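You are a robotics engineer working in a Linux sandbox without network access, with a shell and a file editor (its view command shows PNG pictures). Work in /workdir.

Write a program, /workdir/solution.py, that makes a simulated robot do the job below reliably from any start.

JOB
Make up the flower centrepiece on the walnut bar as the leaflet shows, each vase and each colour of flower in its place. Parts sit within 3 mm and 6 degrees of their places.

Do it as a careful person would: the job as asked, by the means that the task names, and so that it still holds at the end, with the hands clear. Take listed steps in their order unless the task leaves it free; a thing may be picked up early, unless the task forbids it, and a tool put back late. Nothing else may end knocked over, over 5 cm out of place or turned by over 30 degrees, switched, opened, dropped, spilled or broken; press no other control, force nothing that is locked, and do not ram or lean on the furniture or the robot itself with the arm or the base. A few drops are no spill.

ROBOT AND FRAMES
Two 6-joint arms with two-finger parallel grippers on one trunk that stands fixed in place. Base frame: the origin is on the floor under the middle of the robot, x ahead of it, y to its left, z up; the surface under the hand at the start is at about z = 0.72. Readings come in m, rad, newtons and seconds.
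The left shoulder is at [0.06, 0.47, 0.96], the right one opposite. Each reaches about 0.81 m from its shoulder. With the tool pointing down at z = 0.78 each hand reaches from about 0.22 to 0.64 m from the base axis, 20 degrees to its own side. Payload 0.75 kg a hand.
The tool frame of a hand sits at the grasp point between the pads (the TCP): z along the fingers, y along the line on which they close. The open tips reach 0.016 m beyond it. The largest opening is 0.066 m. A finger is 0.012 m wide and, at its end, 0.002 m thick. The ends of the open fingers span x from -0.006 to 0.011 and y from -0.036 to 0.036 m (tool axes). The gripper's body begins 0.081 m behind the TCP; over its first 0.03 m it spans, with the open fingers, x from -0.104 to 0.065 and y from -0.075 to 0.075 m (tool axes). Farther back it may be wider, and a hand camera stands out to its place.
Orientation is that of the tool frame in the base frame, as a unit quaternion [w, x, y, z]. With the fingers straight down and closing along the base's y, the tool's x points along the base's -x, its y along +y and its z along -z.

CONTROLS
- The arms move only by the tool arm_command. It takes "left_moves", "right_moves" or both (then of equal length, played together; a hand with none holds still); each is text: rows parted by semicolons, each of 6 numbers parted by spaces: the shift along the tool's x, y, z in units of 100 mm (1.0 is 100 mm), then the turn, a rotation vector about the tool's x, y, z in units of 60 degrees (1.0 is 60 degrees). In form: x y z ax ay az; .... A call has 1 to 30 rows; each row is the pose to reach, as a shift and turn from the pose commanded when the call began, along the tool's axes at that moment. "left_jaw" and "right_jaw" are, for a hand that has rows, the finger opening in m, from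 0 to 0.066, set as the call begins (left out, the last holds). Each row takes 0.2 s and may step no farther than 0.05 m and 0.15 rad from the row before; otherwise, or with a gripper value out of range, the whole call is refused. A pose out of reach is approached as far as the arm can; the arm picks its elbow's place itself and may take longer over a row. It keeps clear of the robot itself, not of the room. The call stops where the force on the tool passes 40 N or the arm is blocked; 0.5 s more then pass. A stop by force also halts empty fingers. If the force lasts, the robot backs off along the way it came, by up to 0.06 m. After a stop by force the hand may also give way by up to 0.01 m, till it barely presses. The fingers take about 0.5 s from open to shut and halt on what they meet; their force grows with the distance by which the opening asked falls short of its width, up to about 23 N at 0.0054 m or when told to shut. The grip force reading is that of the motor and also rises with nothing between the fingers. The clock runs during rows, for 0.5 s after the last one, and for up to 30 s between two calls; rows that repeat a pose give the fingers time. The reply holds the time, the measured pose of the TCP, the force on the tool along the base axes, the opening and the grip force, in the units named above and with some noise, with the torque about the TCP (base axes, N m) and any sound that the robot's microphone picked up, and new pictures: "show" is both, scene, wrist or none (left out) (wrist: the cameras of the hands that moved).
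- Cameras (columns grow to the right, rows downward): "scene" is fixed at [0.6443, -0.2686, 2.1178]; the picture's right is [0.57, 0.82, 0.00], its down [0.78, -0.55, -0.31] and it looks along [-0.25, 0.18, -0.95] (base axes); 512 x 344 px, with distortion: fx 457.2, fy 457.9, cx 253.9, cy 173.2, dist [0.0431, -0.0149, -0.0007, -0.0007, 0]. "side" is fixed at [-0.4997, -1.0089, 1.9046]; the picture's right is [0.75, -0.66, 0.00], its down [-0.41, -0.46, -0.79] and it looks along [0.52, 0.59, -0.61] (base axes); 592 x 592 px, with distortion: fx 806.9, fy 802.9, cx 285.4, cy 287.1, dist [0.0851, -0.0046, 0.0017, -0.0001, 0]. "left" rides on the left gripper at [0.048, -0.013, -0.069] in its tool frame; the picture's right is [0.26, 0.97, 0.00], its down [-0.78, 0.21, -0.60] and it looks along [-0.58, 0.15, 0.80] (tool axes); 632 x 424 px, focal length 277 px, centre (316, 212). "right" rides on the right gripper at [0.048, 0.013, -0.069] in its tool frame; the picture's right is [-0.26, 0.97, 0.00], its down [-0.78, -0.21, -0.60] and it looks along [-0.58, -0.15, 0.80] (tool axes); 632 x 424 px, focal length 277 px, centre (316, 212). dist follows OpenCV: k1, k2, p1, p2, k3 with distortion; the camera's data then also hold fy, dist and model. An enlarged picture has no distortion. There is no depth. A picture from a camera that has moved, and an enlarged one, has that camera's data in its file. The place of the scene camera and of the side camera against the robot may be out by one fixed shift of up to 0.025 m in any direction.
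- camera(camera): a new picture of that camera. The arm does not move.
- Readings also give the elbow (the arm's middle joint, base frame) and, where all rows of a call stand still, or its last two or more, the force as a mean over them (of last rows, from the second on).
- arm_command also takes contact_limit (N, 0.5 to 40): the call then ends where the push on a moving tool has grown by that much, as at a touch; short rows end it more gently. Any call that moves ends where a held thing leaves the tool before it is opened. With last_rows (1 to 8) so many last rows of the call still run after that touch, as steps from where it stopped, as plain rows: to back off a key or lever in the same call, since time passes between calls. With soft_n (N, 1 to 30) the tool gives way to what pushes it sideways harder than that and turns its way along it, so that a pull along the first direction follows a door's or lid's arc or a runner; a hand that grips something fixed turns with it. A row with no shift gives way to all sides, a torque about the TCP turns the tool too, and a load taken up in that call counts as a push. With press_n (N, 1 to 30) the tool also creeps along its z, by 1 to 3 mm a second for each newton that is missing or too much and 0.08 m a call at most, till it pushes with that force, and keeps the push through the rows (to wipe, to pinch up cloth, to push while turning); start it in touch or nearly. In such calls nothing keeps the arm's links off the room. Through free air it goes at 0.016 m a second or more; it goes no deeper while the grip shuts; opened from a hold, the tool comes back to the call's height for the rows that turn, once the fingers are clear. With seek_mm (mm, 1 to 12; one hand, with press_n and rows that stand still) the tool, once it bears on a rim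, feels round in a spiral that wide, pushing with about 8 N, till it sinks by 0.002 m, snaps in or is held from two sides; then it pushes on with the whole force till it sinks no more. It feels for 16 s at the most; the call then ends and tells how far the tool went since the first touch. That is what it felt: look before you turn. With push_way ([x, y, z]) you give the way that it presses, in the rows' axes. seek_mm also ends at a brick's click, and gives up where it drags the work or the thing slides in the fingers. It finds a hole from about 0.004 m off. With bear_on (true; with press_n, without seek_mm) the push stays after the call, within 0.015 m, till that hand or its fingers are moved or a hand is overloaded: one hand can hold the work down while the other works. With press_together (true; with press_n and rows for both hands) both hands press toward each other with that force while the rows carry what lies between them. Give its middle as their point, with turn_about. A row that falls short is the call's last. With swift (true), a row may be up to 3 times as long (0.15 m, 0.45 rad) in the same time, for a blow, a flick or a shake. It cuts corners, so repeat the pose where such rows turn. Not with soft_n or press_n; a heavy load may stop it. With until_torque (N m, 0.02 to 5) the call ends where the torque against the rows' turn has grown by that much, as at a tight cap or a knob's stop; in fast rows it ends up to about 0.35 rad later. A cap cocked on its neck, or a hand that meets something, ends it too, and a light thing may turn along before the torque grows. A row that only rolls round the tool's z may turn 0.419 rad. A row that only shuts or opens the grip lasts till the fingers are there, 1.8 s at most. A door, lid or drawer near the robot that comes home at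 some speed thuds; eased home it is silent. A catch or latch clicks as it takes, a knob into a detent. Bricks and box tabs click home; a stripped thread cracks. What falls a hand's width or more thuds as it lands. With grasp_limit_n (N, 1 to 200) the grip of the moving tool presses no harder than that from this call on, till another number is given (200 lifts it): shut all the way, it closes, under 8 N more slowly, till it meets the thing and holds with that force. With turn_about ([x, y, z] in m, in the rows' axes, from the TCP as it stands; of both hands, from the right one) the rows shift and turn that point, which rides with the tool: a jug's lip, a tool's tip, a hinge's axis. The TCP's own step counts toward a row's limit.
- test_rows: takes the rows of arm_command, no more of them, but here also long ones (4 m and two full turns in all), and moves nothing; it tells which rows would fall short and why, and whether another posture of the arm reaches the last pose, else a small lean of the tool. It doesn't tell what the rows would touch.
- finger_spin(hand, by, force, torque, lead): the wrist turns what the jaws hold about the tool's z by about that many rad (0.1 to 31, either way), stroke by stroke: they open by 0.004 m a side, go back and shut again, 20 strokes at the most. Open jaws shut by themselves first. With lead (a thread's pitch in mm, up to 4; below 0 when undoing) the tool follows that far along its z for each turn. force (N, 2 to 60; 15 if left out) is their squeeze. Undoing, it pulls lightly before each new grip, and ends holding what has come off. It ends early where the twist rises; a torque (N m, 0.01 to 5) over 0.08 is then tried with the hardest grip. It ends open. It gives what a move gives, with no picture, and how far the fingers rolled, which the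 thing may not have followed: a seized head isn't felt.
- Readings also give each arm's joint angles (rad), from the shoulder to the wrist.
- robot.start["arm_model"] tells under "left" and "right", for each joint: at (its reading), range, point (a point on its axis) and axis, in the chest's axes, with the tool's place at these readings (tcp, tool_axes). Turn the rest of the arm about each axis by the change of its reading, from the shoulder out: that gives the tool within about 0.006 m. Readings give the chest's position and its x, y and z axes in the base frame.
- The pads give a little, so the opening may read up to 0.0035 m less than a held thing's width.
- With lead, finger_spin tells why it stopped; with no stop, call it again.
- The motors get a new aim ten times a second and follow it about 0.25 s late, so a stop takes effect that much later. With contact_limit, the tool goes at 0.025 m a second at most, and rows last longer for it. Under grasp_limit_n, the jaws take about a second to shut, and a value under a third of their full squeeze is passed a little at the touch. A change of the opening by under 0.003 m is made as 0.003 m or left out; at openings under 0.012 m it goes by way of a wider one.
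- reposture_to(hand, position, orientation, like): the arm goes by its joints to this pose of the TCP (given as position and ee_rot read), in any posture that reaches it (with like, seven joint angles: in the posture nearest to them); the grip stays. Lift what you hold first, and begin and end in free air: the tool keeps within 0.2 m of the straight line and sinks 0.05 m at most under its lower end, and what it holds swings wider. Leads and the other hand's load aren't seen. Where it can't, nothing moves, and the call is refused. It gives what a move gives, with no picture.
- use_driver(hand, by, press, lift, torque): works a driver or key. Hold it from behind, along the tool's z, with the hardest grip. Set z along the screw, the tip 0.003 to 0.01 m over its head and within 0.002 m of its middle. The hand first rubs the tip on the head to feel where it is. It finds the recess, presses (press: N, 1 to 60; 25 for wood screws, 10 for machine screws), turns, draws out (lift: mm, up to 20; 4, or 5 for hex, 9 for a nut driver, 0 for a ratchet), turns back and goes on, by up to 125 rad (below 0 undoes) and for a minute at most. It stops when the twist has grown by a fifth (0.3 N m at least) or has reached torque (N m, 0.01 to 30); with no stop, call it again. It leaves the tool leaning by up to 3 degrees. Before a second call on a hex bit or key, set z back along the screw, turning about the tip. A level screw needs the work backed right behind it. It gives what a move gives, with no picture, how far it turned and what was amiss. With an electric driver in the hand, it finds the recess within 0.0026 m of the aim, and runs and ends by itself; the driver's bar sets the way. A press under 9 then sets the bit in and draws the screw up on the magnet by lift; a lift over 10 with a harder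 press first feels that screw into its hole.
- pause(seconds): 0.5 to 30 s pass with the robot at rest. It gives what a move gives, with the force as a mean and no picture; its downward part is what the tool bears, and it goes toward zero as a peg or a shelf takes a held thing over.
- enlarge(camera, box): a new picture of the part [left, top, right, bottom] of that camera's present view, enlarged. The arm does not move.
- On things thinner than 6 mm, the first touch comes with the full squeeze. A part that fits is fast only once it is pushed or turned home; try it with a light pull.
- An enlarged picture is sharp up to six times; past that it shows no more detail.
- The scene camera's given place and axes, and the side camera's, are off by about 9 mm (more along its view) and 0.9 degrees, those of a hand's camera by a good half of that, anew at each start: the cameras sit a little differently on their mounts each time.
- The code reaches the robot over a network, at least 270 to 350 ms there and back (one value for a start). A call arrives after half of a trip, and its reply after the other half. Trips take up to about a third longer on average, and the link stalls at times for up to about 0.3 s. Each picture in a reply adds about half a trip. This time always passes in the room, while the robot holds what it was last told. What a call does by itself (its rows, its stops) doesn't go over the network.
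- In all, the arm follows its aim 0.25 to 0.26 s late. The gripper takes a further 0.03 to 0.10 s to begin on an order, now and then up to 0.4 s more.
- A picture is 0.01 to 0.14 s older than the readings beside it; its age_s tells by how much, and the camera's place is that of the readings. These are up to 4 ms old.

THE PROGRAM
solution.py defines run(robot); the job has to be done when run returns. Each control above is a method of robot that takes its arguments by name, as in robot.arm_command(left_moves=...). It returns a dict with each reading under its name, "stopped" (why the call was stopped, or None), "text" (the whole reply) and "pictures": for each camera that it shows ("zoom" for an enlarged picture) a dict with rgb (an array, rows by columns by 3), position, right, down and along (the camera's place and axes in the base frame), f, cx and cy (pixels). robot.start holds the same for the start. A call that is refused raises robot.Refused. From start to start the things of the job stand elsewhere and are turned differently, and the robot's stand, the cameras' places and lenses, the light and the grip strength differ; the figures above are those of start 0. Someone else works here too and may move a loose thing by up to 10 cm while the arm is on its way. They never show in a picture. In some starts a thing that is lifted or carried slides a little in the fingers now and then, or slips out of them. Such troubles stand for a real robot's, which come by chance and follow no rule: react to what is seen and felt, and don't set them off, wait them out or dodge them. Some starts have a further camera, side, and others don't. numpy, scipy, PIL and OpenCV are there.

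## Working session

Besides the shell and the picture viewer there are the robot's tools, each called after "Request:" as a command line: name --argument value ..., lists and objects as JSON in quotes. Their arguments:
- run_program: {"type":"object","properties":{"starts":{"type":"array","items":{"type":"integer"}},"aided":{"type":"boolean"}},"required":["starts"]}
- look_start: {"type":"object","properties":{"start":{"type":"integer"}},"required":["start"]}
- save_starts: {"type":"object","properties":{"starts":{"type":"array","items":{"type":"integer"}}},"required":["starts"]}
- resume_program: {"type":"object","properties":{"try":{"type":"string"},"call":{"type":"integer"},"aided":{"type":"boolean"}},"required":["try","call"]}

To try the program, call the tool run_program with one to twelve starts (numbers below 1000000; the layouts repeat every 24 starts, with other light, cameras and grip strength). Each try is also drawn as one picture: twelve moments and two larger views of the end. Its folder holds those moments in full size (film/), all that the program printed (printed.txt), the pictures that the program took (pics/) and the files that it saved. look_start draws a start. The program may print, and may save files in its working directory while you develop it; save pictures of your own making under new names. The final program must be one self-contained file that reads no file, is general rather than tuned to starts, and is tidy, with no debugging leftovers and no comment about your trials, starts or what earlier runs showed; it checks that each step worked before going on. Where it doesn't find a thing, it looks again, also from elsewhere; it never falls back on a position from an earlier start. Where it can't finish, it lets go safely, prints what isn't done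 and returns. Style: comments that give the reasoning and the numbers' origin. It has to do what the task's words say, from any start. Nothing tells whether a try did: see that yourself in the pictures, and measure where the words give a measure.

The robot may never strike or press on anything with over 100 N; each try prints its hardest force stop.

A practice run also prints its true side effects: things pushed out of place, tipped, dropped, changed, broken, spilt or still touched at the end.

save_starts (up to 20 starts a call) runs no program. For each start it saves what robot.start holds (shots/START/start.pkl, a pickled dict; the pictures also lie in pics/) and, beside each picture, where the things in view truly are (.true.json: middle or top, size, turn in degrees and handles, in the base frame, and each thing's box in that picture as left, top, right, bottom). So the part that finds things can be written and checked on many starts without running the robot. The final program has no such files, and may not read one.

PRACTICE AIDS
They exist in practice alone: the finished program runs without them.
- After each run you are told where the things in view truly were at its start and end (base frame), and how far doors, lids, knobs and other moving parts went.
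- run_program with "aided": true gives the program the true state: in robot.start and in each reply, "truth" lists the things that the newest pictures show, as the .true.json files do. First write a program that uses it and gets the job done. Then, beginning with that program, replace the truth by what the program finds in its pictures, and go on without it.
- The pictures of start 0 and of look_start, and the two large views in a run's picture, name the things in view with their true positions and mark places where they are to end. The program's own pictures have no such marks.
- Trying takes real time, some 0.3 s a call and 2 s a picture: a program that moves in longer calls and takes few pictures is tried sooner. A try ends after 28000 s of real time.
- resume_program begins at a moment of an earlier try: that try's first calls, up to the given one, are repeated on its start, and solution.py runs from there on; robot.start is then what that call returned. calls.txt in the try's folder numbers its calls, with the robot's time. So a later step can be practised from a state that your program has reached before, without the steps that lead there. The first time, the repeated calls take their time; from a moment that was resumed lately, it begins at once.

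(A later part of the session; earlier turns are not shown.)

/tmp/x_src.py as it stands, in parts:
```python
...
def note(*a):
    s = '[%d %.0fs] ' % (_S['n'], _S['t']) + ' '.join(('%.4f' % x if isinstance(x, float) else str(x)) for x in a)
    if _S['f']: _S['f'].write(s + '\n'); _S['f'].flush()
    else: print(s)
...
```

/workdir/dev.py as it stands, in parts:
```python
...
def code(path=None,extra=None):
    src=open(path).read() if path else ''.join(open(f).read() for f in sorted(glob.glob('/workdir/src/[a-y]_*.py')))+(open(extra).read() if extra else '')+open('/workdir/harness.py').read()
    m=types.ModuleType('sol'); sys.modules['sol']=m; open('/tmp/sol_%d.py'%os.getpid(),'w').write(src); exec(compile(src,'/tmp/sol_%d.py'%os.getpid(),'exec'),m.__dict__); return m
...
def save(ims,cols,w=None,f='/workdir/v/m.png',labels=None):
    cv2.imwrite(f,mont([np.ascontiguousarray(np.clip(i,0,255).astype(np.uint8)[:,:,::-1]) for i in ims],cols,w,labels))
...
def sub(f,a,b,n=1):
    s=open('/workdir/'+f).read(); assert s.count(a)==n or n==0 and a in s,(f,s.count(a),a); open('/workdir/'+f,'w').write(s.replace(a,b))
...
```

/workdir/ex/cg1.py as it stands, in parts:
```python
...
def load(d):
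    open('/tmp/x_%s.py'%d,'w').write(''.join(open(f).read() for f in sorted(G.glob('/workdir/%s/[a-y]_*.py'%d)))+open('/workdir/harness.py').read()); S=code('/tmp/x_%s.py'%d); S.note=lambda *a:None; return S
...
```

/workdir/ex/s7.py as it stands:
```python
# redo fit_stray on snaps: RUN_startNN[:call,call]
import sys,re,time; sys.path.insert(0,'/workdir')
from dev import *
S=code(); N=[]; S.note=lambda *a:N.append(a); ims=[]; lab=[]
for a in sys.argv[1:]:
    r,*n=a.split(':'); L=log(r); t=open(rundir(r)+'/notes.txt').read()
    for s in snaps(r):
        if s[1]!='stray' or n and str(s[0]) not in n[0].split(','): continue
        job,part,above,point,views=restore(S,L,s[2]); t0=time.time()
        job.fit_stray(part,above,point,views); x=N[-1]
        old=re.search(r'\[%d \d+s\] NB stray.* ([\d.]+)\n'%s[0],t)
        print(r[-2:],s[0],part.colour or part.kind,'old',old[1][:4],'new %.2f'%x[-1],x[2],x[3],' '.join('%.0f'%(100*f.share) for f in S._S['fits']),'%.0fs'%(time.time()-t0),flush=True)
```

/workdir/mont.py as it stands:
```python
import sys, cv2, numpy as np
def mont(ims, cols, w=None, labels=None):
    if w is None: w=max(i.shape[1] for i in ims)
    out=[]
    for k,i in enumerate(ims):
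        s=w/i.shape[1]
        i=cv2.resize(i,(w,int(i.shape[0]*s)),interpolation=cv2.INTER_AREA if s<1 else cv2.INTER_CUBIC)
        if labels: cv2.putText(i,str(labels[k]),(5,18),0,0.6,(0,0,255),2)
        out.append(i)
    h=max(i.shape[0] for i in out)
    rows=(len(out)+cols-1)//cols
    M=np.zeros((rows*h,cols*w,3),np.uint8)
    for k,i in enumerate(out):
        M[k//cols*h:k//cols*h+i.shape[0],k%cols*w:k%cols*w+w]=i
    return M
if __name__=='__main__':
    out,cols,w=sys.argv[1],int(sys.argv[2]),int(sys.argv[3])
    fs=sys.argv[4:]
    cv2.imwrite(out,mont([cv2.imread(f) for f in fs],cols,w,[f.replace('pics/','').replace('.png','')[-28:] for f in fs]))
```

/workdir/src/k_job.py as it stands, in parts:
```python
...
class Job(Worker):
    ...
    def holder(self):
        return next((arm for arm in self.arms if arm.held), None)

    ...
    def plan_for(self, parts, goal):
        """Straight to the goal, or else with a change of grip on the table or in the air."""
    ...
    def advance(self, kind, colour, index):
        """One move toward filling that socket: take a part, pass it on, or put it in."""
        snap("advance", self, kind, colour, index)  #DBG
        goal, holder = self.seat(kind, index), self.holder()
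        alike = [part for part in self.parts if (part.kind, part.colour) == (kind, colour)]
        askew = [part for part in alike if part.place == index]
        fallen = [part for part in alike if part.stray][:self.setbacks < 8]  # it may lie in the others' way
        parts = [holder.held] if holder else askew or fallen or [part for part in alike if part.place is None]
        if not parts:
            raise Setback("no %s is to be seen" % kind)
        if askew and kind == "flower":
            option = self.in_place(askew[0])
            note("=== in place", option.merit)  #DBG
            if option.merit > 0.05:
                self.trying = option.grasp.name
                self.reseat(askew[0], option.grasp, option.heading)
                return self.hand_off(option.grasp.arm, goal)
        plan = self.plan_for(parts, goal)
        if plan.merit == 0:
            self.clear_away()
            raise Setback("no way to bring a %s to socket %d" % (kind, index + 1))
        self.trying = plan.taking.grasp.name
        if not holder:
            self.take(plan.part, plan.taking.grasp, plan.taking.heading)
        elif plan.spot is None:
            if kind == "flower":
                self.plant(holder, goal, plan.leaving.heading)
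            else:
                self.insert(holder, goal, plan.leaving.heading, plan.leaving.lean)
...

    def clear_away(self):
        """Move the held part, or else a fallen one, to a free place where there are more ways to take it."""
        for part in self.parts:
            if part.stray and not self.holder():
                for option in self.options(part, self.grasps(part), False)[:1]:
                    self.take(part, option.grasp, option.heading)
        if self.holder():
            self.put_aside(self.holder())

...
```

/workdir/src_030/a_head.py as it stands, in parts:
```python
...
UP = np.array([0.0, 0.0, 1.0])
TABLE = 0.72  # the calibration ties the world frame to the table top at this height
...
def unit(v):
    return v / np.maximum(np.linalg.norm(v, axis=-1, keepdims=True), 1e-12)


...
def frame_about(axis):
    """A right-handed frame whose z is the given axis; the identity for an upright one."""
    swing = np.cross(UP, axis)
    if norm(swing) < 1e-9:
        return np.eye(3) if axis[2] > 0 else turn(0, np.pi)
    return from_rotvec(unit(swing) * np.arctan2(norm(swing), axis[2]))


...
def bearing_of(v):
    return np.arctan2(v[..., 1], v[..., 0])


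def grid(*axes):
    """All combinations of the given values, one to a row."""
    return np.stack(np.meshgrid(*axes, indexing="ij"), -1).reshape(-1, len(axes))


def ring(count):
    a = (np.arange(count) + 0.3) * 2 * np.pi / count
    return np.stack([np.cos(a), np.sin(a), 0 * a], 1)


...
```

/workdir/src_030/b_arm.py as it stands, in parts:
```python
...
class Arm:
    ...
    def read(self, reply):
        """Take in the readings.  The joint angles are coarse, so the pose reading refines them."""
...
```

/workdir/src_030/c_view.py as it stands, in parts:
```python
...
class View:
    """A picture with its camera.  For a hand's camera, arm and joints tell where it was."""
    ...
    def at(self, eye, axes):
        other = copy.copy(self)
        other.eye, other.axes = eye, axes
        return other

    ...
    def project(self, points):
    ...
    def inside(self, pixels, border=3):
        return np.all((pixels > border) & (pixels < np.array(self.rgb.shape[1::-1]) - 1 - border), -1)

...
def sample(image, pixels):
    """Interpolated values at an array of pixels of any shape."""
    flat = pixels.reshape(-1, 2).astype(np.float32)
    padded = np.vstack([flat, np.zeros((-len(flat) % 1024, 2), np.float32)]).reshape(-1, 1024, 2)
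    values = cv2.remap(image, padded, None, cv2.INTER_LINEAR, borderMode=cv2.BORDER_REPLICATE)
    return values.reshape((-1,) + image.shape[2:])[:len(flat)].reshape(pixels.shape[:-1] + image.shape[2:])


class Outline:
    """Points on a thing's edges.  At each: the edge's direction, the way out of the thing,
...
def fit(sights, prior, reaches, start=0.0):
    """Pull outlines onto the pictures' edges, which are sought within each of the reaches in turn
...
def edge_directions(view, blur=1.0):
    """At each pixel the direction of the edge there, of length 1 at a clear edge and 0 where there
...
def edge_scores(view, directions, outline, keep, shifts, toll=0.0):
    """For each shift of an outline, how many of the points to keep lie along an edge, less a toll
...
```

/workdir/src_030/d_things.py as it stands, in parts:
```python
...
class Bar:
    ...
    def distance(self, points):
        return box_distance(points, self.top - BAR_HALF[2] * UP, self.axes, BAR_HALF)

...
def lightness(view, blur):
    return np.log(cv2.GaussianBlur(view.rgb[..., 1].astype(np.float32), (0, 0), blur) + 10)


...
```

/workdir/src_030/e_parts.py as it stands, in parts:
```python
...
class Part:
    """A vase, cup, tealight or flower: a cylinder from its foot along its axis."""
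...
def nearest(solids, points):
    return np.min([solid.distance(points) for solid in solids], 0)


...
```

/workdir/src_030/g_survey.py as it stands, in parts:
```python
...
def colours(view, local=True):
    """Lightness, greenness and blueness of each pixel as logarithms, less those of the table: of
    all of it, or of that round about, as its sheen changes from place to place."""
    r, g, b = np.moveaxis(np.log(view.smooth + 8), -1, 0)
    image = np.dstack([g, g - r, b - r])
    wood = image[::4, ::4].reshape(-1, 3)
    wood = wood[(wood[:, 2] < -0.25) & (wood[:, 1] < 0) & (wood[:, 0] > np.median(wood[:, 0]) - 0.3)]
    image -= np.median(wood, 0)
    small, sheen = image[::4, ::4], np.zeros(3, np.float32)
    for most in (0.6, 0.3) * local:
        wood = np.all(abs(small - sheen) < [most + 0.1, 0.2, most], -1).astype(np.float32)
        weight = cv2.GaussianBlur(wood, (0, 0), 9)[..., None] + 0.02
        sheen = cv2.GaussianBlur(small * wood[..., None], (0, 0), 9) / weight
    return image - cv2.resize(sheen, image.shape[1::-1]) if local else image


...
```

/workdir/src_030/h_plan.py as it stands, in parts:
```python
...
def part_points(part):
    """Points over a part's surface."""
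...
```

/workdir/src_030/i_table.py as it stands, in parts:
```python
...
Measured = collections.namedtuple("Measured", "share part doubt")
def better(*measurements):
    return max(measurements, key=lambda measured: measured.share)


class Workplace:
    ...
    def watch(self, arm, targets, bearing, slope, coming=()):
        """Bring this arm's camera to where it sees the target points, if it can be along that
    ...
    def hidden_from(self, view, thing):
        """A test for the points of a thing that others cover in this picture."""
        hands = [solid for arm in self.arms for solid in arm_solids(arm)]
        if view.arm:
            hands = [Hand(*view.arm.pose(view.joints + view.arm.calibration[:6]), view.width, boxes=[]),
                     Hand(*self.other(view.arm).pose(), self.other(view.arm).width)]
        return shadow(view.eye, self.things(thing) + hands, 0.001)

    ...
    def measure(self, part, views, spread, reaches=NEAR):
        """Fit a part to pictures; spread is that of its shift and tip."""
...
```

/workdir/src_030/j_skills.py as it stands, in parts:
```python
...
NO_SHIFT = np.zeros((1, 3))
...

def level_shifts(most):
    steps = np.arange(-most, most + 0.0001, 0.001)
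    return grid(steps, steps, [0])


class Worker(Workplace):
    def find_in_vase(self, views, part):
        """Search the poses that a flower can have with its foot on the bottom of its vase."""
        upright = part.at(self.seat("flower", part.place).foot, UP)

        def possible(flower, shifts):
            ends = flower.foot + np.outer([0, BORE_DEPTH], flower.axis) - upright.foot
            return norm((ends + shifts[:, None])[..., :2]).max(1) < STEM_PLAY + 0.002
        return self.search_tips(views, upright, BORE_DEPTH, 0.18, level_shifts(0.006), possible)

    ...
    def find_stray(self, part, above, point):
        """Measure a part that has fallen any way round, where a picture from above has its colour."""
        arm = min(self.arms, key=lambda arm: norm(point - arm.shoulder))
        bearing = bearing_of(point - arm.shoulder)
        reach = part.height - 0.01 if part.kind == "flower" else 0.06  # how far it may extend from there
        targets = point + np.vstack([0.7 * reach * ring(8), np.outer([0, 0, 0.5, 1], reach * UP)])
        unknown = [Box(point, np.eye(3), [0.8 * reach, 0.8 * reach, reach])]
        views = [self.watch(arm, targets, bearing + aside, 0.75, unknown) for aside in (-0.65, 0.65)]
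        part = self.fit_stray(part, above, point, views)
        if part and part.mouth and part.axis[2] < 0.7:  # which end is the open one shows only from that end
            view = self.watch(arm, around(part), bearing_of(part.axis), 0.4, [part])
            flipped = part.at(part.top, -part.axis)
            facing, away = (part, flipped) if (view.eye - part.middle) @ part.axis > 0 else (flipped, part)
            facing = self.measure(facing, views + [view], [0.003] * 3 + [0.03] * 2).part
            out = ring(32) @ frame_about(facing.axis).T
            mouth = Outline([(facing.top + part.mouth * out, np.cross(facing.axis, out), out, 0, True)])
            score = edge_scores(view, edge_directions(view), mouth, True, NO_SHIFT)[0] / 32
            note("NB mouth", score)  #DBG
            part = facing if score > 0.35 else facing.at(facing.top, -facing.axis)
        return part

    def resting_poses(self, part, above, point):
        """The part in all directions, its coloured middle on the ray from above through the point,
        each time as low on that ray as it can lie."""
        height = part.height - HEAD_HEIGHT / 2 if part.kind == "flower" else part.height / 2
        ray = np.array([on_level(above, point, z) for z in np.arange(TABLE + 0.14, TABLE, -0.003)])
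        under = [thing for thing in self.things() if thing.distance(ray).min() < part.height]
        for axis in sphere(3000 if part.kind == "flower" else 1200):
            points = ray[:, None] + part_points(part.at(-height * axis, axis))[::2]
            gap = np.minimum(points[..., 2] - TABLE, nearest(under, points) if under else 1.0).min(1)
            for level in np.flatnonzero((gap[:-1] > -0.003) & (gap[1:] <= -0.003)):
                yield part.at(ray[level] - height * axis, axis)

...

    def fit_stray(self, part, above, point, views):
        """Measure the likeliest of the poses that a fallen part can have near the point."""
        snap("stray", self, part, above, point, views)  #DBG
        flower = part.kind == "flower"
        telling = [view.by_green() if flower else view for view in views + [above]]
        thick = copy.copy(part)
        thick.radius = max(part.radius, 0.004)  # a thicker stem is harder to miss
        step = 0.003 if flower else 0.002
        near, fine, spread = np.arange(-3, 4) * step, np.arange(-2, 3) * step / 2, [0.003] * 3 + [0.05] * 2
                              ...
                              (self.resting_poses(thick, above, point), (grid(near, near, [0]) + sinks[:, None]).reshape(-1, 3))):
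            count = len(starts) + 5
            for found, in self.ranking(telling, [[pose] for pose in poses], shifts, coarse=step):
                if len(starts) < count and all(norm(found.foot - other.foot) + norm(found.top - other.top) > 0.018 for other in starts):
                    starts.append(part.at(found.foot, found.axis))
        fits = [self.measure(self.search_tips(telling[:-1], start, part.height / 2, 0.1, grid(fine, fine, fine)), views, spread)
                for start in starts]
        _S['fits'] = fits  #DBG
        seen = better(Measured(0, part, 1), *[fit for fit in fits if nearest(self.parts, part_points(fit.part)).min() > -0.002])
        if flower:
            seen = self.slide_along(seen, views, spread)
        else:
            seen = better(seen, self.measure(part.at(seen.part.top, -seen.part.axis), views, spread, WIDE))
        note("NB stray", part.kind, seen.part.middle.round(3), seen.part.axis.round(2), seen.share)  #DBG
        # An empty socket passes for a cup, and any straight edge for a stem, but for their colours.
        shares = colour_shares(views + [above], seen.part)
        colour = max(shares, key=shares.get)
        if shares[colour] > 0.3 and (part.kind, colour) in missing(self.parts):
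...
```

```bash
cd /workdir && cat src/h_plan.py && ls -la /tmp/mouth.pkl && cat dev.py | head -80
```

```text
# ------------------------------------------------------------------------------------ planning

SOCKET_DEPTH = 0.018  # for vases and cups alike
RECESS_DEPTH = 0.0075  # of a cup, for its tealight
BORE_DEPTH = 0.0625  # of a vase, for its flower
# How deep each kind is lowered into its hole before it is let go; the rest it slides by itself.
LOWERED = {"tall": 0.014, "short": 0.014, "cup": 0.011, "tealight": 0.004, "flower": BORE_DEPTH}
# A leaning part dips into its hole by radius x lean, about 1.5 mm, and the rim then centres it.
LEAN = {"tall": 0.11, "short": 0.11, "cup": 0.075, "tealight": 0.07, "flower": 0.0}
# A stem has a round end and 5 mm of play in its vase, so a flower always comes to lean on the rim:
# by 3 degrees if its foot is 1.7 mm toward that side, by 9 if that has slid to the other wall, as
# it does after any knock.  So it is let go leaning a little, just short of the floor and the rim.
STEM_PLAY, FLOWER_LEAN, STEM_AT_RIM = 0.0047, 0.03, 0.0035
BACK_OFF = 0.055  # the fingers come and go along their own axis from this far

# For each kind, the ways to hold it: the height over its foot, its thickness there, how far that
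# point lies beyond the TCP (low parts are taken with the very tips), and the pitches of the hand in
# degrees (at the last one the camera nearly touches).  A tealight is held so high that the tips'
# lowest corners stay over the cup's rim.  A flower is held by its stem, under the stiff leaves that
# begin at 0.080, or by its head, but not from high above, where that hides the stem from the camera.
GRASPS = {"tall": [(0.088, 0.026, 0.004, (0, 15, 30, 45, 55, 65, 75)), (0.068, 0.026, 0.004, (30, 45, 55, 65, 75))],
          "short": [(0.062, 0.026, 0.006, (0, 15, 30, 45, 55, 65, 72)), (0.066, 0.026, 0.010, (56, 62, 68, 74))],
          "cup": [(0.028, 0.046, 0.009, (0, 15, 30, 40, 48, 56))],
          "tealight": [(0.0142, 0.038, 0.010, (0,)), (0.0156, 0.038, 0.010, (15,)), (0.0166, 0.038, 0.010, (30, 40, 50))],
          "flower": [(0.073, 0.004, 0.009, (56, 65, 73)), (0.055, 0.004, 0.006, (50, 62, 74)),
                     (0.126, 0.040, 0.008, (30, 40, 50)), (0.126, 0.040, 0.009, (62, 72, 80))]}
# A fallen part may also be taken in any other way that leaves its top free for the other hand.
# Below zero the hand is rolled over; at 180 it comes at the foot.
ANY_PITCH = (50, 70, 90, 110, 130, 155, 180, -50, -70, -90, -110, -130)
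FIRST_GRIPS = {"tall": [(0.025, 0.026, 0.008), (0.050, 0.026, 0.008)], "short": [(0.012, 0.026, 0.008), (0.030, 0.026, 0.008)],
               "cup": [(0.008, 0.046, 0.009)], "tealight": [(0.004, 0.038, 0.010)],
               "flower": [(0.025, 0.004, 0.011), (0.055, 0.004, 0.010), (0.126, 0.040, 0.007)]}
HEADINGS = np.radians(np.arange(-180, 180, 4))


class Limb:
    def __init__(self, start, end):
        self.start, self.way = start, end - start

    def distance(self, points):
        share = np.clip((points - self.start) @ self.way / (self.way @ self.way), 0, 1)
        return norm(points - self.start - share[..., None] * self.way) - 0.045


def arm_solids(arm, q=None, width=None):
    """An arm as the other one has to avoid it; the margin is for what the boxes leave out."""
    q = arm.q if q is None else q
    elbow, wrist, _, _ = links(q)
    return [Hand(*arm.pose(q), arm.width if width is None else width, 0.012),
            Limb(arm.shoulder, arm.shoulder + elbow), Limb(arm.shoulder + elbow, arm.shoulder + wrist)]


def part_points(part):
    """Points over a part's surface."""
    across = frame_about(part.axis)
    rings = [(part.radius, h) for h in np.linspace(0, part.height, int(part.height / 0.015) + 2)]
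    if part.kind == "flower":
        rings += [(HEAD_RADIUS, part.height), (HEAD_RADIUS, part.height - HEAD_HEIGHT)]
    return np.vstack([part.foot + h * part.axis + r * ring(12) @ across.T for r, h in rings])


def clearance(arm, postures, width, solids, load=None, floor=TABLE):
    """The least gap in each posture between the solids or the table and the hand, the forearm and
    a load (points in tool axes).  The gripper's body is known less well than its tips."""
    points = hand_points(width)
    doubt, tips = 0.03 * norm(points), np.flatnonzero(points[:, 2] > 0)
    if load is not None:
        points, doubt = np.vstack([points, load]), np.r_[doubt, np.zeros(len(load))]
    elbow, wrist, tcp, axes = links(postures)
    share = np.linspace(0, 1, 7)[:, None]
    points = arm.shoulder + np.concatenate([tcp[:, None] + points @ np.swapaxes(axes, 1, 2),
                                            wrist[:, None] + share * (elbow - wrist)[:, None]], 1)
    doubt = np.r_[doubt, np.full(7, 0.05)]
    points[:, tips, 2] += 0.004  # it does no harm if the tips brush what is under them
    gap = (points[..., 2] - floor - doubt).min(1)
    for solid in solids:
        # The whole gripper lies within 0.17 of a point 0.11 behind the TCP.
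        near = solid.distance(arm.shoulder + tcp - 0.11 * axes[..., 2]) < 0.24 + 0.2 * isinstance(solid, (Hand, Limb))
        if near.any():
            gap[near] = np.minimum(gap[near], (solid.distance(points[near]) - doubt).min(1))
    return gap


class Grasp:
    """How an arm holds a part; the heading is free at each end, as all parts are round."""

    def __init__(self, arm, kind, height, thickness, beyond, pitch):
        self.arm, self.height, self.thickness, self.pitch = arm, height, thickness, pitch
        self.name = (arm.side, height, pitch)
        self.axis = UP @ tool_axes(0, np.radians(pitch))  # the part's axis and foot in tool axes
        self.pads = np.array([FINGER_MIDDLE, 0, beyond])  # the point between the pads that holds it
        self.foot = self.pads - height * self.axis
        self.worth = 1 - 0.0017 * abs(pitch) - 20 * (beyond - 0.004)  # steep and deep grips are firmest
        self.by_stem = thickness < 0.01
        self.opening = thickness + (0.020 if self.by_stem else 0.014)
        # Fingers that leave a tealight must not come to grip the cup under it.
        self.release = thickness + (0.015 if self.by_stem or kind == "tealight" else 0.008)

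    def pose(self, foot, heading, axis=UP):
        """The hand's pose that puts the part there, with the fingers toward the heading."""
        axes = frame_about(self.axis).T
        axes = frame_about(axis) @ turn(2, heading + np.pi / 2 - np.arctan2(axes[1, 1], axes[0, 1])) @ axes
        return foot - axes @ self.foot, axes

    def solids(self, part, heading):
        """The arm as it will be when it has left the part there, and when it has backed off."""
        tcp, axes = self.pose(part.foot, heading, part.axis)
        return [solid for back in (0, BACK_OFF)
                for solid in arm_solids(self.arm, self.arm.solve(tcp - back * axes[:, 2], axes), self.release)]

    def room(self, part):
        """How well the arm reaches the part with its best heading, whatever may be in the way."""
        return self.arm.room(self.arm.solve(*self.pose(part.foot, HEADINGS, part.axis))).max()

    def merits(self, part, width, solids, lean=0.0, facing=None):
        """The merit of each heading for taking or leaving the part where it is; below 0 for no way.

        The hand must be clear at the part, backed off from it, and with the part raised out of
        its hole; with a lean, also while the part leans outward by that much over the hole.
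        Headings along facing, or against it, are preferred.
        """
        arm = self.arm
        tcp, axes = self.pose(part.foot, HEADINGS, part.axis)
        back, rise = -BACK_OFF * axes[..., 2], part.way_out()
        stages = [(tcp + shift, axes) for shift in (0, 0.4 * back, back, rise / 2, rise)]
        if lean:
            leaning = unit(UP + lean * unit((part.foot - arm.shoulder) * [1, 1, 0]))
            stages += [self.pose(part.foot + shift, HEADINGS, leaning) for shift in (rise / 3, rise)]
        q = np.array([arm.solve(*stage) for stage in stages])
        room = np.where(abs(q - q[0]).max((0, 2)) < 1.0, arm.room(q).min(0), -1)
        gap = np.where(room > 0, 1.0, -1.0)
        # The way up from the backed-off place matters under the heads of flowers.
        upward = [arm.solve(tcp + back + height * UP, axes) for height in (0.025, 0.05)]
        for stage, postures in enumerate(list(q) + upward):
            open_ = gap > 0
            if open_.any():
                shut = 3 <= stage < len(q)
                gap[open_] = np.minimum(gap[open_], clearance(arm, postures[open_], self.thickness if shut else width,
                                                              solids + [part] * (self.by_stem and not shut)))
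        merit = np.minimum(gap / 0.007, 1.0) - 0.1 + 0.2 * np.minimum(gap / 0.02, 1.0)
        ease = (0.5 + 0.5 * np.minimum(room / 0.35, 1)) * (1 - 0.03 * abs(q[0, :, 5]))
        if facing is not None:
            ease *= 1 - 0.5 * np.sin(HEADINGS - facing) ** 2
        return np.where(merit > 0, merit * ease, -1)


def best_heading(merits):
    return merits.max(), HEADINGS[merits.argmax()]


def grasps_for(arms, kind, fallen=False):
    ways = GRASPS[kind] + [(*grip, ANY_PITCH) for grip in FIRST_GRIPS[kind] if fallen]
    return [Grasp(arm, kind, *grip, pitch) for arm in arms for *grip, pitches in ways for pitch in pitches]
-rw-r--r-- 1 agent agent 422123480 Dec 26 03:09 /tmp/mouth.pkl
"""offline helpers: S=code() current sources; log(run); replay(run, upto)"""
import glob,pickle,cv2,numpy as np,types,sys,os
from mont import mont
def code(path=None,extra=None):
    src=open(path).read() if path else ''.join(open(f).read() for f in sorted(glob.glob('/workdir/src/[a-y]_*.py')))+(open(extra).read() if extra else '')+open('/workdir/harness.py').read()
    m=types.ModuleType('sol'); sys.modules['sol']=m; open('/tmp/sol_%d.py'%os.getpid(),'w').write(src); exec(compile(src,'/tmp/sol_%d.py'%os.getpid(),'exec'),m.__dict__); return m
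def rundir(r): return sorted(glob.glob(f'/workdir/runs/*{r}'))[-1]
def log(r):
    out=[]; f=open(rundir(r)+'/log.pkl','rb')
    while True:
        try: out.append(pickle.load(f))
        except Exception: return out
def unpack(r):
    d=dict(r); d['pictures']={c:dict(p,rgb=cv2.imdecode(p['rgb'],1)) for c,p in r.get('pictures',{}).items()}; return d
class Halt(BaseException): pass
class Replay:
    class Refused(Exception): pass
    def __init__(s,L,S,upto=10**9): s.L=L; s.i=0; s.start=unpack(L[0][2]); s.upto=upto; s.S=S
    def __getattr__(s,name):
        def call(**k):
            if s.i>=s.upto or s.i+1>=len(s.L): raise Halt()
            s.i+=1; n,a,r=s.L[s.i]; s.S._S['n']=s.i
            if n!=name: print('DIVERGED at',s.i,n,name); raise Halt()
            if 'refused' in r: raise s.Refused(r['refused'])
            return unpack(r)
        return call
def save(ims,cols,w=None,f='/workdir/v/m.png',labels=None):
    cv2.imwrite(f,mont([np.ascontiguousarray(np.clip(i,0,255).astype(np.uint8)[:,:,::-1]) for i in ims],cols,w,labels))
def draw(sight,x,im=None,k=1):
    view,thing=sight.model(x); im=cv2.resize(view.rgb,None,fx=k,fy=k,interpolation=cv2.INTER_CUBIC) if im is None else im
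    px=view.project(thing.outline(view.eye).points); good=np.zeros(len(px),bool); good[np.where(sight.used)[0][abs(sight.misses(x))<1]]=True
    for p,g in zip(px[sight.shown],good[sight.shown]): cv2.circle(im,tuple(np.round((p+.5)*k-.5).astype(int)),max(1,k//2+(k>3)*int(view.focal[0]>400)),(0,255,0) if g else (255,0,255),-1)
    return im
def snaps(r):
    out=[]; f=open(rundir(r)+'/snaps.pkl','rb')
    while True:
        try: out.append(pickle.load(f))
        except Exception: return out
def restore(S,L,b):
    a=S.unsnap(b,None,lambda n,c:cv2.imdecode(L[n][2]['pictures'][c]['rgb'],1))
    for p in a[0].parts+[x for x in a if isinstance(x,S.Part)]:
        p.radius,p.height,p.mouth,p.chamfer=S.SHAPES[p.kind]; p.__dict__.setdefault('seated',p.place is not None); p.__dict__.setdefault('lost',False); p.__dict__.setdefault('stray',False)
    for x in a:
        for v in (x if isinstance(x,list) else [x]):
            if isinstance(v,S.View): v.smooth=cv2.GaussianBlur(v.rgb.astype(np.float32),(0,0),.7)
    return a
def sub(f,a,b,n=1):
    s=open('/workdir/'+f).read(); assert s.count(a)==n or n==0 and a in s,(f,s.count(a),a); open('/workdir/'+f,'w').write(s.replace(a,b))
def crops(S,part,views,Z,size=(600,460),raw=False):
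    sights,x=S._S['last'][:2]; ims=[]
    for i,v in enumerate(views):
        k=4; im=cv2.resize(v.rgb,None,fx=k,fy=k,interpolation=cv2.INTER_CUBIC)
        if not raw:
            for sg in sights[i::len(views)]: im=draw(sg,x,im,k)
        c=v.project(part.foot+part.axis*(part.height+part.sunk)/2)*k; h=Z*v.scale(part.middle)*k/2; g=size[1]/2/h
        im=cv2.warpAffine(im,np.array([[g,0,size[0]/2-g*c[0]],[0,g,size[1]/2-g*c[1]]]),size,flags=cv2.INTER_AREA)
        ims.append(im[::-1,::-1] if v.axes[2,1]>0 else im)
    return ims
```

```bash
cd /workdir && df -h /tmp | tail -1 && python3 - <<'E'
from dev import *
sub('src/j_skills.py','''def level_shifts(most):
    steps = np.arange(-most, most + 0.0001, 0.001)
    return grid(steps, steps, [0])
''','''def level_shifts(most):
    steps = np.arange(-most, most + 0.0001, 0.001)
    return grid(steps, steps, [0])


def openness(view, part):
    """How much the top of a vase or cup looks like its mouth, by the edge round it and by the shade
    in it: up to 0.8 for a foot, from 1.1 for a mouth."""
    out = ring(32) @ frame_about(part.axis).T
    mouth = Outline([(part.top + part.mouth * out, np.cross(part.axis, out), out, 0, True)])
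    within = part.top + np.linspace(0.3, 1, 6)[:, None, None] * (part.radius - 0.0028) * out
    dark, light = np.percentile(sample(lightness(view, 0.7), view.project(within)), [8, 92])
    return edge_scores(view, edge_directions(view), mouth, True, NO_SHIFT)[0] / 32 + light - dark
''')
s=open('src/j_skills.py').read()
a=s.index('        if part and part.mouth and part.axis[2] < 0.7:'); b=s.index('    def resting_poses')
s=s[:a]+'''        return self.right_way_round(arm, part, views) if part and part.mouth else part

    def right_way_round(self, arm, part, views):
        """Which end of a fallen vase or cup is the open one shows only from an end."""
        def flipped(end):
            return end.at(end.top, -end.axis)
        self.parts.append(part)  # it hides its own far end
        try:
            for end in sorted([part, flipped(part)], key=lambda end: end.axis @ (part.middle - arm.shoulder - UP)):
                face = end.top + 0.003 * end.axis + 0.7 * end.radius * ring(8) @ frame_about(end.axis).T
                view = self.watch(arm, face, bearing_of(end.axis), 0.4 + 0.6 * abs(end.axis[2]))
                if (unit(view.eye - end.top) @ end.axis > 0.3 and view.inside(view.project(face), 12).all()
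                        and self.hidden_from(view, end)(face).mean() < 0.3):
                    end = self.measure(end, views + [view], [0.003] * 3 + [0.03] * 2).part
                    note("NB mouth", openness(view, end))  #DBG
                    return end if openness(view, end) > 0.97 else flipped(end)
        finally:
            self.parts.remove(part)
        note("NB no end seen")  #DBG
        return part

'''+s[b:]
open('src/j_skills.py','w').write(s)
sub('src/j_skills.py','''        seen = better(Measured(0, part, 1), *[fit for fit in fits if nearest(self.parts, part_points(fit.part)).min() > -0.002])
''','''        seen = better(Measured(0, part, 1), *[fit for fit in fits if self.has_room(fit.part)])
''')
sub('src/j_skills.py','''    def fit_stray(self, part, above, point, views):''','''    def has_room(self, part):
        """Whether a part can lie so: not in the table or in another part, and in the block or (if
        it is long) in the bar no more than a hole takes of it."""
        points = part_points(part)
        holed = [solid for solid in (self.block, part.height > 0.05 and self.bar) if solid]
        return (points[:, 2].min() > TABLE - 0.005 and nearest(self.parts, points).min() > -0.002
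                and not any(np.mean(solid.distance(points) < -0.003) > 0.4 for solid in holed))

    def fit_stray(self, part, above, point, views):''')
sub('src/k_job.py','''        fallen = [part for part in alike if part.stray][:self.setbacks < 8]  # it may lie in the others' way
        parts = [holder.held] if holder else askew or fallen or [part for part in alike if part.place is None]
''','''        free = [part for part in alike if part.place is None]
        fallen = [part for part in free if part.stray][:self.setbacks < 8]  # it may lie in the others' way
        parts = [holder.held] if holder else askew or fallen or free
''')
sub('src/k_job.py','''        if plan.merit == 0:
            self.clear_away()
''','''        if plan.merit == 0 and parts is fallen and not all(part.stray for part in free):  # or they in its way
            plan = self.plan_for([part for part in free if not part.stray], goal)
        if plan.merit == 0:
            self.clear_away(parts + [goal])
''')
sub('src/k_job.py','''    def clear_away(self):
        """Move the held part, or else a fallen one, to a free place where there are more ways to take it."""
        for part in self.parts:
            if part.stray and not self.holder():
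''','''    def clear_away(self, wanted):
        """Move the held part, or else a fallen one that is among the wanted ones or near them, to a
        free place where there are more ways to take it."""
        for part in self.parts:
            if part.stray and not self.holder() and nearest(wanted, part_points(part)).min() < 0.06:
''')
S=code()
for n,sc,(k,f,a),vs in pickle.load(open('/tmp/mouth.pkl','rb')):
    v=S.View.__new__(S.View); v.__dict__.update(vs[-1]); p=S.Part(k,f,a)
    print(n,k,'edge %.2f'%sc,'open %.2f'%S.openness(v,p),'facing %.2f'%(S.unit(v.eye-p.top)@p.axis))
E
```

```text
/dev/vda        252G   18G   64G  22% /
29t72:118 tall edge 0.19 open 0.33 facing 0.79
29t72:236 short edge 0.39 open 0.82 facing 0.75
29t72:310 cup edge 0.86 open 1.35 facing 0.98
29t72:406 cup edge 0.76 open 1.20 facing 0.91
29t73:115 tall edge 0.04 open 0.16 facing 0.66
29t73:221 short edge 0.93 open 1.81 facing 0.62
29t74:125 tall edge 0.84 open 2.16 facing 0.72
29t74:1022 short edge 0.15 open 1.08 facing 0.55
29t75:120 tall edge 0.63 open 1.20 facing 0.90
29t76:181 short edge 0.30 open 0.55 facing 0.81
29t77:117 tall edge 0.23 open 0.36 facing 0.50
29t77:219 short edge 0.37 open 0.56 facing 0.79
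29t78:119 tall edge 0.30 open 0.47 facing 0.79
30t80:188 short edge 0.47 open 0.64 facing 0.77
30t80:288 short edge 0.36 open 0.56 facing 0.82
30t80:372 short edge 0.36 open 0.57 facing 0.42
30t80:406 cup edge 0.61 open 1.08 facing 0.73
30t81:115 tall edge 0.14 open 0.43 facing 0.86
30t81:240 short edge 0.98 open 2.03 facing 0.85
30t82:117 tall edge 0.98 open 2.42 facing 0.65
30t82:221 short edge 0.08 open 0.19 facing 0.28
30t83:118 tall edge 0.29 open 0.56 facing 0.78
30t83:229 short edge 0.76 open 1.64 facing 0.85
30t84:117 tall edge 0.15 open 1.22 facing 0.31
30t84:188 tall edge 0.48 open 0.65 facing 0.83
30t84:198 short edge 0.91 open 2.33 facing 0.80
30t84:470 tall edge 0.32 open 0.46 facing 0.79
30t84:504 tall edge 0.14 open 0.34 facing 0.82
30t84:538 tall edge 0.26 open 0.39 facing 0.77
30t84:575 tall edge 0.24 open 0.40 facing 0.91
30t84:602 tall edge 0.39 open 0.57 facing 0.68
30t85:118 tall edge 0.87 open 1.46 facing 0.42
30t86:138 tall edge 0.77 open 2.40 facing 0.81
30t86:228 short edge 0.90 open 1.89 facing 0.84
30t87:114 tall edge 0.86 open 2.14 facing 0.74
```

```bash
cd /workdir && python3 - <<'E'
from dev import *
S=code(); ims=[]; lab=[]
for n,sc,(k,f,a),vs in pickle.load(open('/tmp/mouth.pkl','rb')):
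    if n not in ('30t84:117','29t74:1022','29t72:236','30t80:406','29t75:120','30t82:221'): continue
    v=S.View.__new__(S.View); v.__dict__.update(vs[-1]); p=S.Part(k,f,a)
    face=p.top+.003*p.axis+.7*p.radius*S.ring(8)@S.frame_about(p.axis).T
    im=v.rgb.copy()
    for q in v.project(face): cv2.circle(im,tuple(np.round(q).astype(int)),1,(255,0,255),-1)
    ims.append(im); lab.append(n+' %s'%v.inside(v.project(face),12).all())
save(ims,3,420,labels=lab)
E
```

```text
(no output)
```

View /workdir/v/m.png

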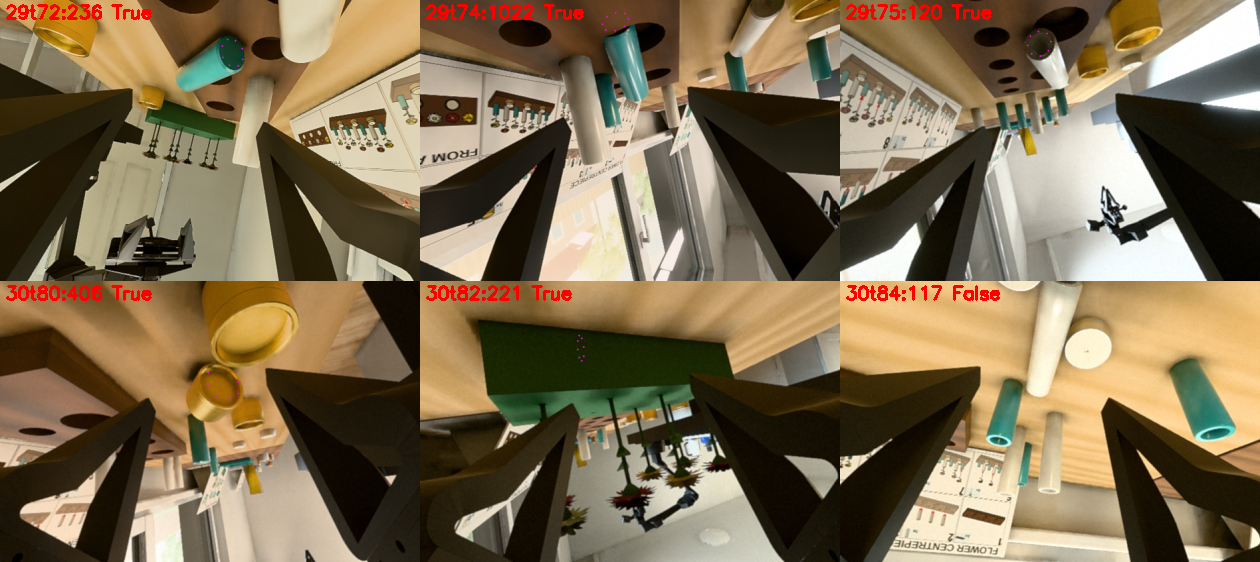

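```bash
cd /workdir && rm /tmp/mouth.pkl; cat ex/dry2.py | head -40; grep -h "NB stray" runs/030*start82/notes.txt runs/030*start87/notes.txt | cut -c1-150 | head -30
```

```text
"""dry run of using real fallen parts: poses from the notes of drop tests"""
import sys,re; sys.path.insert(0,'/workdir'); sys.path.insert(0,'/workdir/ex')
from dry import *
P={'72':['tall .496 .104 .764 -.38 .93 .02','short .456 .002 .763 -.55 -.84 0','cup .403 -.072 .747 -.58 -.6 .56','cup .39 -.052 .749 .77 0 -.64','red .525 -.313 .733 .97 .17 .16','white .23 -.311 .785 0 0 -1'],
'73':['tall .381 .037 .733 .84 .54 0','short .43 .121 .733 -.81 .58 0','tealight .393 .087 .738 -.63 .77 0','red .583 -.402 .835 0 0 -1'],
'74':['tall .37 .104 .733 .19 .98 0','short .461 -.022 .759 -.86 -.32 -.39','cup .319 -.077 .744 .47 .88 0','red .7 -.457 .733 -.83 -.54 .16'],
'75':['tall .466 -.011 .763 .34 -.94 0','red .608 .017 .733 -.12 -.98 .16'],
'76':['short .489 .081 .763 .34 .94 0','tealight .46 .006 .759 0 0 1','white .656 -.357 .733 -.68 .73 .16'],
'77':['tall .386 .13 .733 -.96 .28 0','short .456 .041 .763 -.68 .73 0','cup .409 -.049 .768 0 0 1','red .461 -.242 .786 0 0 -1','red .418 .272 .732 -.82 -.55 .15'],
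'78':['tall .535 .005 .763 -.8 .6 0','cup .392 -.119 .744 -.98 -.22 0','red .692 -.378 .731 -.83 .54 .16'],'79':['tall .614 -.009 .802 0 0 1']}
def trial(J,kind,colour,mid,ax):
    step=[s for s in J.to_do() if s[:2]==(kind,colour)][int(kind!='flower')]
    for s in J.to_do():
        if s==step: break
        p=[p for p in J.parts if (p.kind,p.colour,p.place)==(s[0],s[1],None)][0]; p.place=s[2]; judge(J,p,0,0); p.sunk=J.seat(p.kind,p.place).sunk
    J.set_bar(J.bar); p=[p for p in J.parts if (p.kind,p.colour,p.place)==(kind,colour,None)][0]
    p.axis=S.unit(ax); p.foot=mid-p.height/2*p.axis; p.sunk=0.; p.stray=True
    for o in J.parts:
        if o is not p and o.distance(S.part_points(p)).min()<0: o.foot=o.foot+[0,0,-.5]
    def survey():
        J.park(*J.arms)
        for q in J.parts:
            if q.lost: q.lost=False; q.stray=True; q.foot=q.foot+S.UP*(S.TABLE-S.part_points(q)[:,2].min())
    J.survey=survey; N.clear(); ok='ok'; S.MOST_SETBACKS=2; J.align=lambda *a:None
    try: J.persist(lambda:J.fill(step),lambda:step not in J.to_do())
    except S.Setback: ok='FAIL'
    o=[]
    for a in N:
        if a[0]=='take': o.append('T%s%g/%d:%.1f'%(a[2][0][0],a[2][1],a[2][2],a[4]))
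        if a[0]=='hand over': o.append('H%s%g/%d:%.1f'%(a[2][0][0],a[2][1],a[2][2],a[1]))
        if a[0]=='stood': o.append('>')
        if a[0]=='SETBACK': o.append('{%s}'%str(a[1])[:22])
        if a[0].startswith('NB'): o.append('<%s>'%a[0][3:])
    return ok+('' if p.place is not None else ' unused')+' '+' '.join(o)
if __name__=='__main__':
  for k in sys.argv[1:]:
    k,*only=k.split(':'); J0=layout(int(k)%24); import copy
    for i,x in enumerate(P[k]):
        if only and str(i) not in only[0]: continue
        J=S.J=copy.copy(J0); J.parts=[copy.copy(p) for p in J0.parts]
[115 326s] NB stray tall [0.515 0.014 0.763] [ 0.47 -0.88 -0.02] 0.9313
[219 626s] NB stray short [ 0.474 -0.411  0.732] [-0.98  0.17 -0.05] 0.8444
[288 906s] NB stray cup [ 0.411 -0.027  0.768] [ 0.02 -0.    1.  ] 0.9267
[430 1274s] NB stray flower [ 0.411 -0.417  0.734] [-0.99  0.13  0.01] 0.7929
[436 1329s] NB stray flower [ 0.352 -0.352  0.728] [-0.17 -0.98  0.07] 0.6298
[442 1383s] NB stray flower [ 0.477 -0.49   0.767] [-0.09  0.99  0.11] 0.5019
[111 296s] NB stray tall [0.407 0.343 0.733] [-0.85  0.53  0.  ] 0.9118
[386 1004s] NB stray flower [ 0.378 -0.311  0.729] [-0.17 -0.98  0.12] 0.7748
[390 1044s] NB stray flower [ 0.251 -0.476  0.727] [-0.    1.    0.01] 0.5482
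[444 1204s] NB stray flower [ 0.609 -0.318  0.768] [-0.13 -0.99  0.06] 0.7194
[449 1252s] NB stray flower [0.561 0.054 0.784] [-0.27  0.01  0.96] 0.5894
[454 1301s] NB stray flower [ 0.377 -0.307  0.73 ] [-0.27 -0.93  0.26] 0.7427
[487 1420s] NB stray flower [ 0.42  -0.181  0.786] [-0. -0. -1.] 0.9788
```

```bash
cd /workdir && (python3 ex/s7.py 030_try_start82:219,430,115 > /tmp/a.txt 2>&1 || ls runs | tail -3) & (cd /workdir; sleep 1; python3 ex/s7.py $(ls runs | grep '^030.*87'):386,444,454,487 > /tmp/b.txt 2>&1); wait; cat /tmp/a.txt /tmp/b.txt | tail -20
```

```text
030_start85
030_start86
030_start87
Traceback (most recent call last):
  File "/workdir/ex/s7.py", line 6, in <module>
    r,*n=a.split(':'); L=log(r); t=open(rundir(r)+'/notes.txt').read()
                         ~~~^^^
  File "/workdir/dev.py", line 9, in log
    out=[]; f=open(rundir(r)+'/log.pkl','rb')
                   ~~~~~~^^^
  File "/workdir/dev.py", line 7, in rundir
    def rundir(r): return sorted(glob.glob(f'/workdir/runs/*{r}'))[-1]
                          ~~~~~~~~~~~~~~~~~~~~~~~~~~~~~~~~~~~~~~~~^^^^
IndexError: list index out of range
87 386 red old 0.77 new 0.72 [ 0.377 -0.315  0.731] [-0.17 -0.98  0.13] 72 77 77 43 50 38 46 42 36 36 73s
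numpy/_core/fromnumeric.py:3860: RuntimeWarning: Mean of empty slice.
  return _methods._mean(a, axis=axis, dtype=dtype,
numpy/_core/_methods.py:136: RuntimeWarning: invalid value encountered in divide
  ret = um.true_divide(
87 444 red old 0.71 new 0.77 [ 0.613 -0.318  0.765] [-0.17 -0.98  0.09] 64 61 61 63 67 45 30 50 40 37 71s
87 454 red old 0.74 new 0.56 [ 0.434 -0.377  0.731] [-0.97 -0.09  0.21] 55 68 77 56 74 50 53 38 54 39 79s
87 487 red old 0.97 new 0.98 [ 0.42  -0.181  0.786] [-0. -0. -1.] 98 81 86 61 88 98 52 98 40 53 64s
```

```bash
cd /workdir && python3 - <<'E'
from dev import *
s=open('src/j_skills.py').read()
a=s.index('    def has_room'); b=s.index('    def fit_stray')
s=s[:a]+'''    def has_room(self, part):
        """Whether a part can lie so: not in the table or in another part, and in the bar or the
        block only with an end that fits their holes.  The block's box is up to 0.008 too large."""
        points = part_points(part)
        heights = (points - part.foot) @ part.axis
        body = points[(heights > 0.035) & ((heights < part.height - 0.025) | (part.kind == "flower"))]
        return (points[:, 2].min() > TABLE - 0.005 and nearest(self.parts, points).min() > -0.002
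                and nearest([self.bar, self.block or self.bar], body).min(initial=0) > -0.008)

'''+s[b:]
open('src/j_skills.py','w').write(s)
E
(python3 ex/s7.py 030_start82:219,430,115 > /tmp/a.txt 2>&1) & (python3 -W error ex/s7.py 030_start87:386,444 > /tmp/b.txt 2>&1); wait; cat /tmp/a.txt /tmp/b.txt | tail -40
```

```text
  File "/workdir/ex/s7.py", line 7, in <module>
    for s in snaps(r):
ResourceWarning: unclosed file <_io.BufferedReader name='/workdir/runs/030_start87/snaps.pkl'>
87 386 red old 0.77 new 0.72 [ 0.377 -0.315  0.731] [-0.17 -0.98  0.13] 72 77 77 43 50 38 46 42 36 36 77s
Traceback (most recent call last):
  File "/workdir/ex/s7.py", line 10, in <module>
    job.fit_stray(part,above,point,views); x=N[-1]
    ~~~~~~~~~~~~~^^^^^^^^^^^^^^^^^^^^^^^^
  File "/tmp/sol_21488.py", line 1798, in fit_stray
    shares = colour_shares(views + [above], seen.part)
  File "/tmp/sol_21488.py", line 1203, in colour_shares
    return {colour: max(sample(coloured_like(view, part.kind, colour).astype(np.float32), view.project(points)).mean()
                    ~~~^^^^^^^^^^^^^^^^^^^^^^^^^^^^^^^^^^^^^^^^^^^^^^^^^^^^^^^^^^^^^^^^^^^^^^^^^^^^^^^^^^^^^^^^^^^^^^^
  File "/tmp/sol_21488.py", line 1203, in <genexpr>
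    return {colour: max(sample(coloured_like(view, part.kind, colour).astype(np.float32), view.project(points)).mean()
                               ~~~~~~~~~~~~~^^^^^^^^^^^^^^^^^^^^^^^^^
  File "/tmp/sol_21488.py", line 1186, in coloured_like
    light, green, blue = np.moveaxis(colours(view), -1, 0)
                                     ~~~~~~~^^^^^^
  File "/tmp/sol_21488.py", line 1092, in colours
    image -= np.median(wood, 0)
             ~~~~~~~~~^^^^^^^^^
RuntimeWarning: Mean of empty slice.
```

```bash
cd /workdir && cat /tmp/a.txt | tail -5; python3 - <<'E'
from dev import *
sub('src/g_survey.py','''    wood = image[::4, ::4].reshape(-1, 3)
    wood = wood[(wood[:, 2] < -0.25) & (wood[:, 1] < 0) & (wood[:, 0] > np.median(wood[:, 0]) - 0.3)]
    image -= np.median(wood, 0)
''','''    some = image[::4, ::4].reshape(-1, 3)
    wood = (some[:, 2] < -0.25) & (some[:, 1] < 0) & (some[:, 0] > np.median(some[:, 0]) - 0.3)
    image -= np.median(some[wood] if wood.any() else some, 0)
''')
E
cat ex/s8.py; cat ex/s6.py
```

```text
82 115 tall old 0.93 new 0.93 [0.515 0.014 0.763] [ 0.47 -0.88 -0.02] 89 93 90 92 43 74 70 58 61 55 44s
82 219 short old 0.84 new 0.73 [ 0.474 -0.363  0.82 ] [ 0.59  0.67 -0.46] 70 33 30 35 84 74 73 75 42 37 61s
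82 430 yellow old 0.79 new 0.52 [ 0.508 -0.359  0.872] [-0.79 -0.41 -0.45] 79 66 75 62 32 59 47 53 52 37 124s
# measure a stray snap from a given pose and show overlays: RUN_startNN:call:mx,my,mz,ax,ay,az
import sys,re,time; sys.path.insert(0,'/workdir')
from dev import *
S=code(); S.note=lambda *a:None; ims=[]; lab=[]
for a in sys.argv[1:]:
    r,n,p=a.split(':'); L=log(r); s=[s for s in snaps(r) if s[1]=='stray' and s[0]==int(n)][0]
    job,part,above,point,views=restore(S,L,s[2]); p=np.array(eval(p)); ax=S.unit(p[3:]); part=part.at(p[:3]-part.height/2*ax,ax)
    m=job.measure(part,views,[.003]*3+[.05]*2,S.WIDE); m=job.measure(m.part,views,[.003]*3+[.05]*2); print(a[9:18],m.share,m.part.middle,m.part.axis,S._S['last'][2:])
    c=crops(S,m.part,views,max(.08,1.3*part.height),(480,400)); ims+=c; lab+=[a[9:16]]*len(c)
save(ims,4,480,labels=lab)
# overview (with the point) and the two hand views of stray snaps: RUN_startNN:call
import sys; sys.path.insert(0,'/workdir')
from dev import *
S=code(); S.note=lambda *a:None; ims=[]; lab=[]; Z=float(os.environ.get('Z',.2))
def crop(v,p,Z):
    c=v.project(p); h=Z*v.scale(p)/2; g=190/h
    return cv2.warpAffine(v.rgb,np.array([[g,0,190-g*c[0]],[0,g,150-g*c[1]]]),(380,300),flags=cv2.INTER_CUBIC)
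for a in sys.argv[1:]:
    r,n=a.split(':'); L=log(r); s=[s for s in snaps(r) if s[1]=='stray' and s[0]==int(n)][0]
    job,part,above,point,views=restore(S,L,s[2])
    for v,z in [(above,2.2*Z)]+[(v,Z) for v in views]:
        im=crop(v,point,z); cv2.circle(im,(190,150),3,(255,0,255),-1); ims.append(im); lab.append('%s %s'%(a[9:],part.colour or part.kind))
save(ims,6,330,labels=lab)
```

```bash
cd /workdir && python3 ex/s6.py 030_start82:219 030_start87:386; grep -h -A12 "NB stray short" runs/030_start82/notes.txt | cut -c1-170 | head -30
```

```text
[219 626s] NB stray short [ 0.474 -0.411  0.732] [-0.98  0.17 -0.05] 0.8444
[219 626s] way right 0.7800 0.0120
[219 626s] watch right -0.3819 0.1700 [-51.9027  28.    ]
[221 661s] measure short [[0, 0], [40, 53], [35, 45]] [-0.  -0.5 -0.3 40.6 12.5] 0.77 0.018
[221 661s] NB mouth 0.0783
[221 661s] way right 0.7800 0.0084
[223 671s] === plan short None 2 free 0.8455 direct 0.0000 relay 0.0000
[223 671s] SETBACK no way to bring a short to socket 3
[225 671s] find_bar 551 657 [ 0.1 -0.   0.3]
[229 671s] survey False 20 {'short': 4, 'white': 2, 'red': 3, 'tall': 2, 'yellow': 2, 'tealight': 3, 'cup': 3}
[229 671s] === plan short None 2 free 0.8455 direct 0.0000 relay 0.0000
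[229 671s] SETBACK no way to bring a short to socket 3
[231 671s] find_bar 552 657 [ 0.1 -0.   0.3]
```

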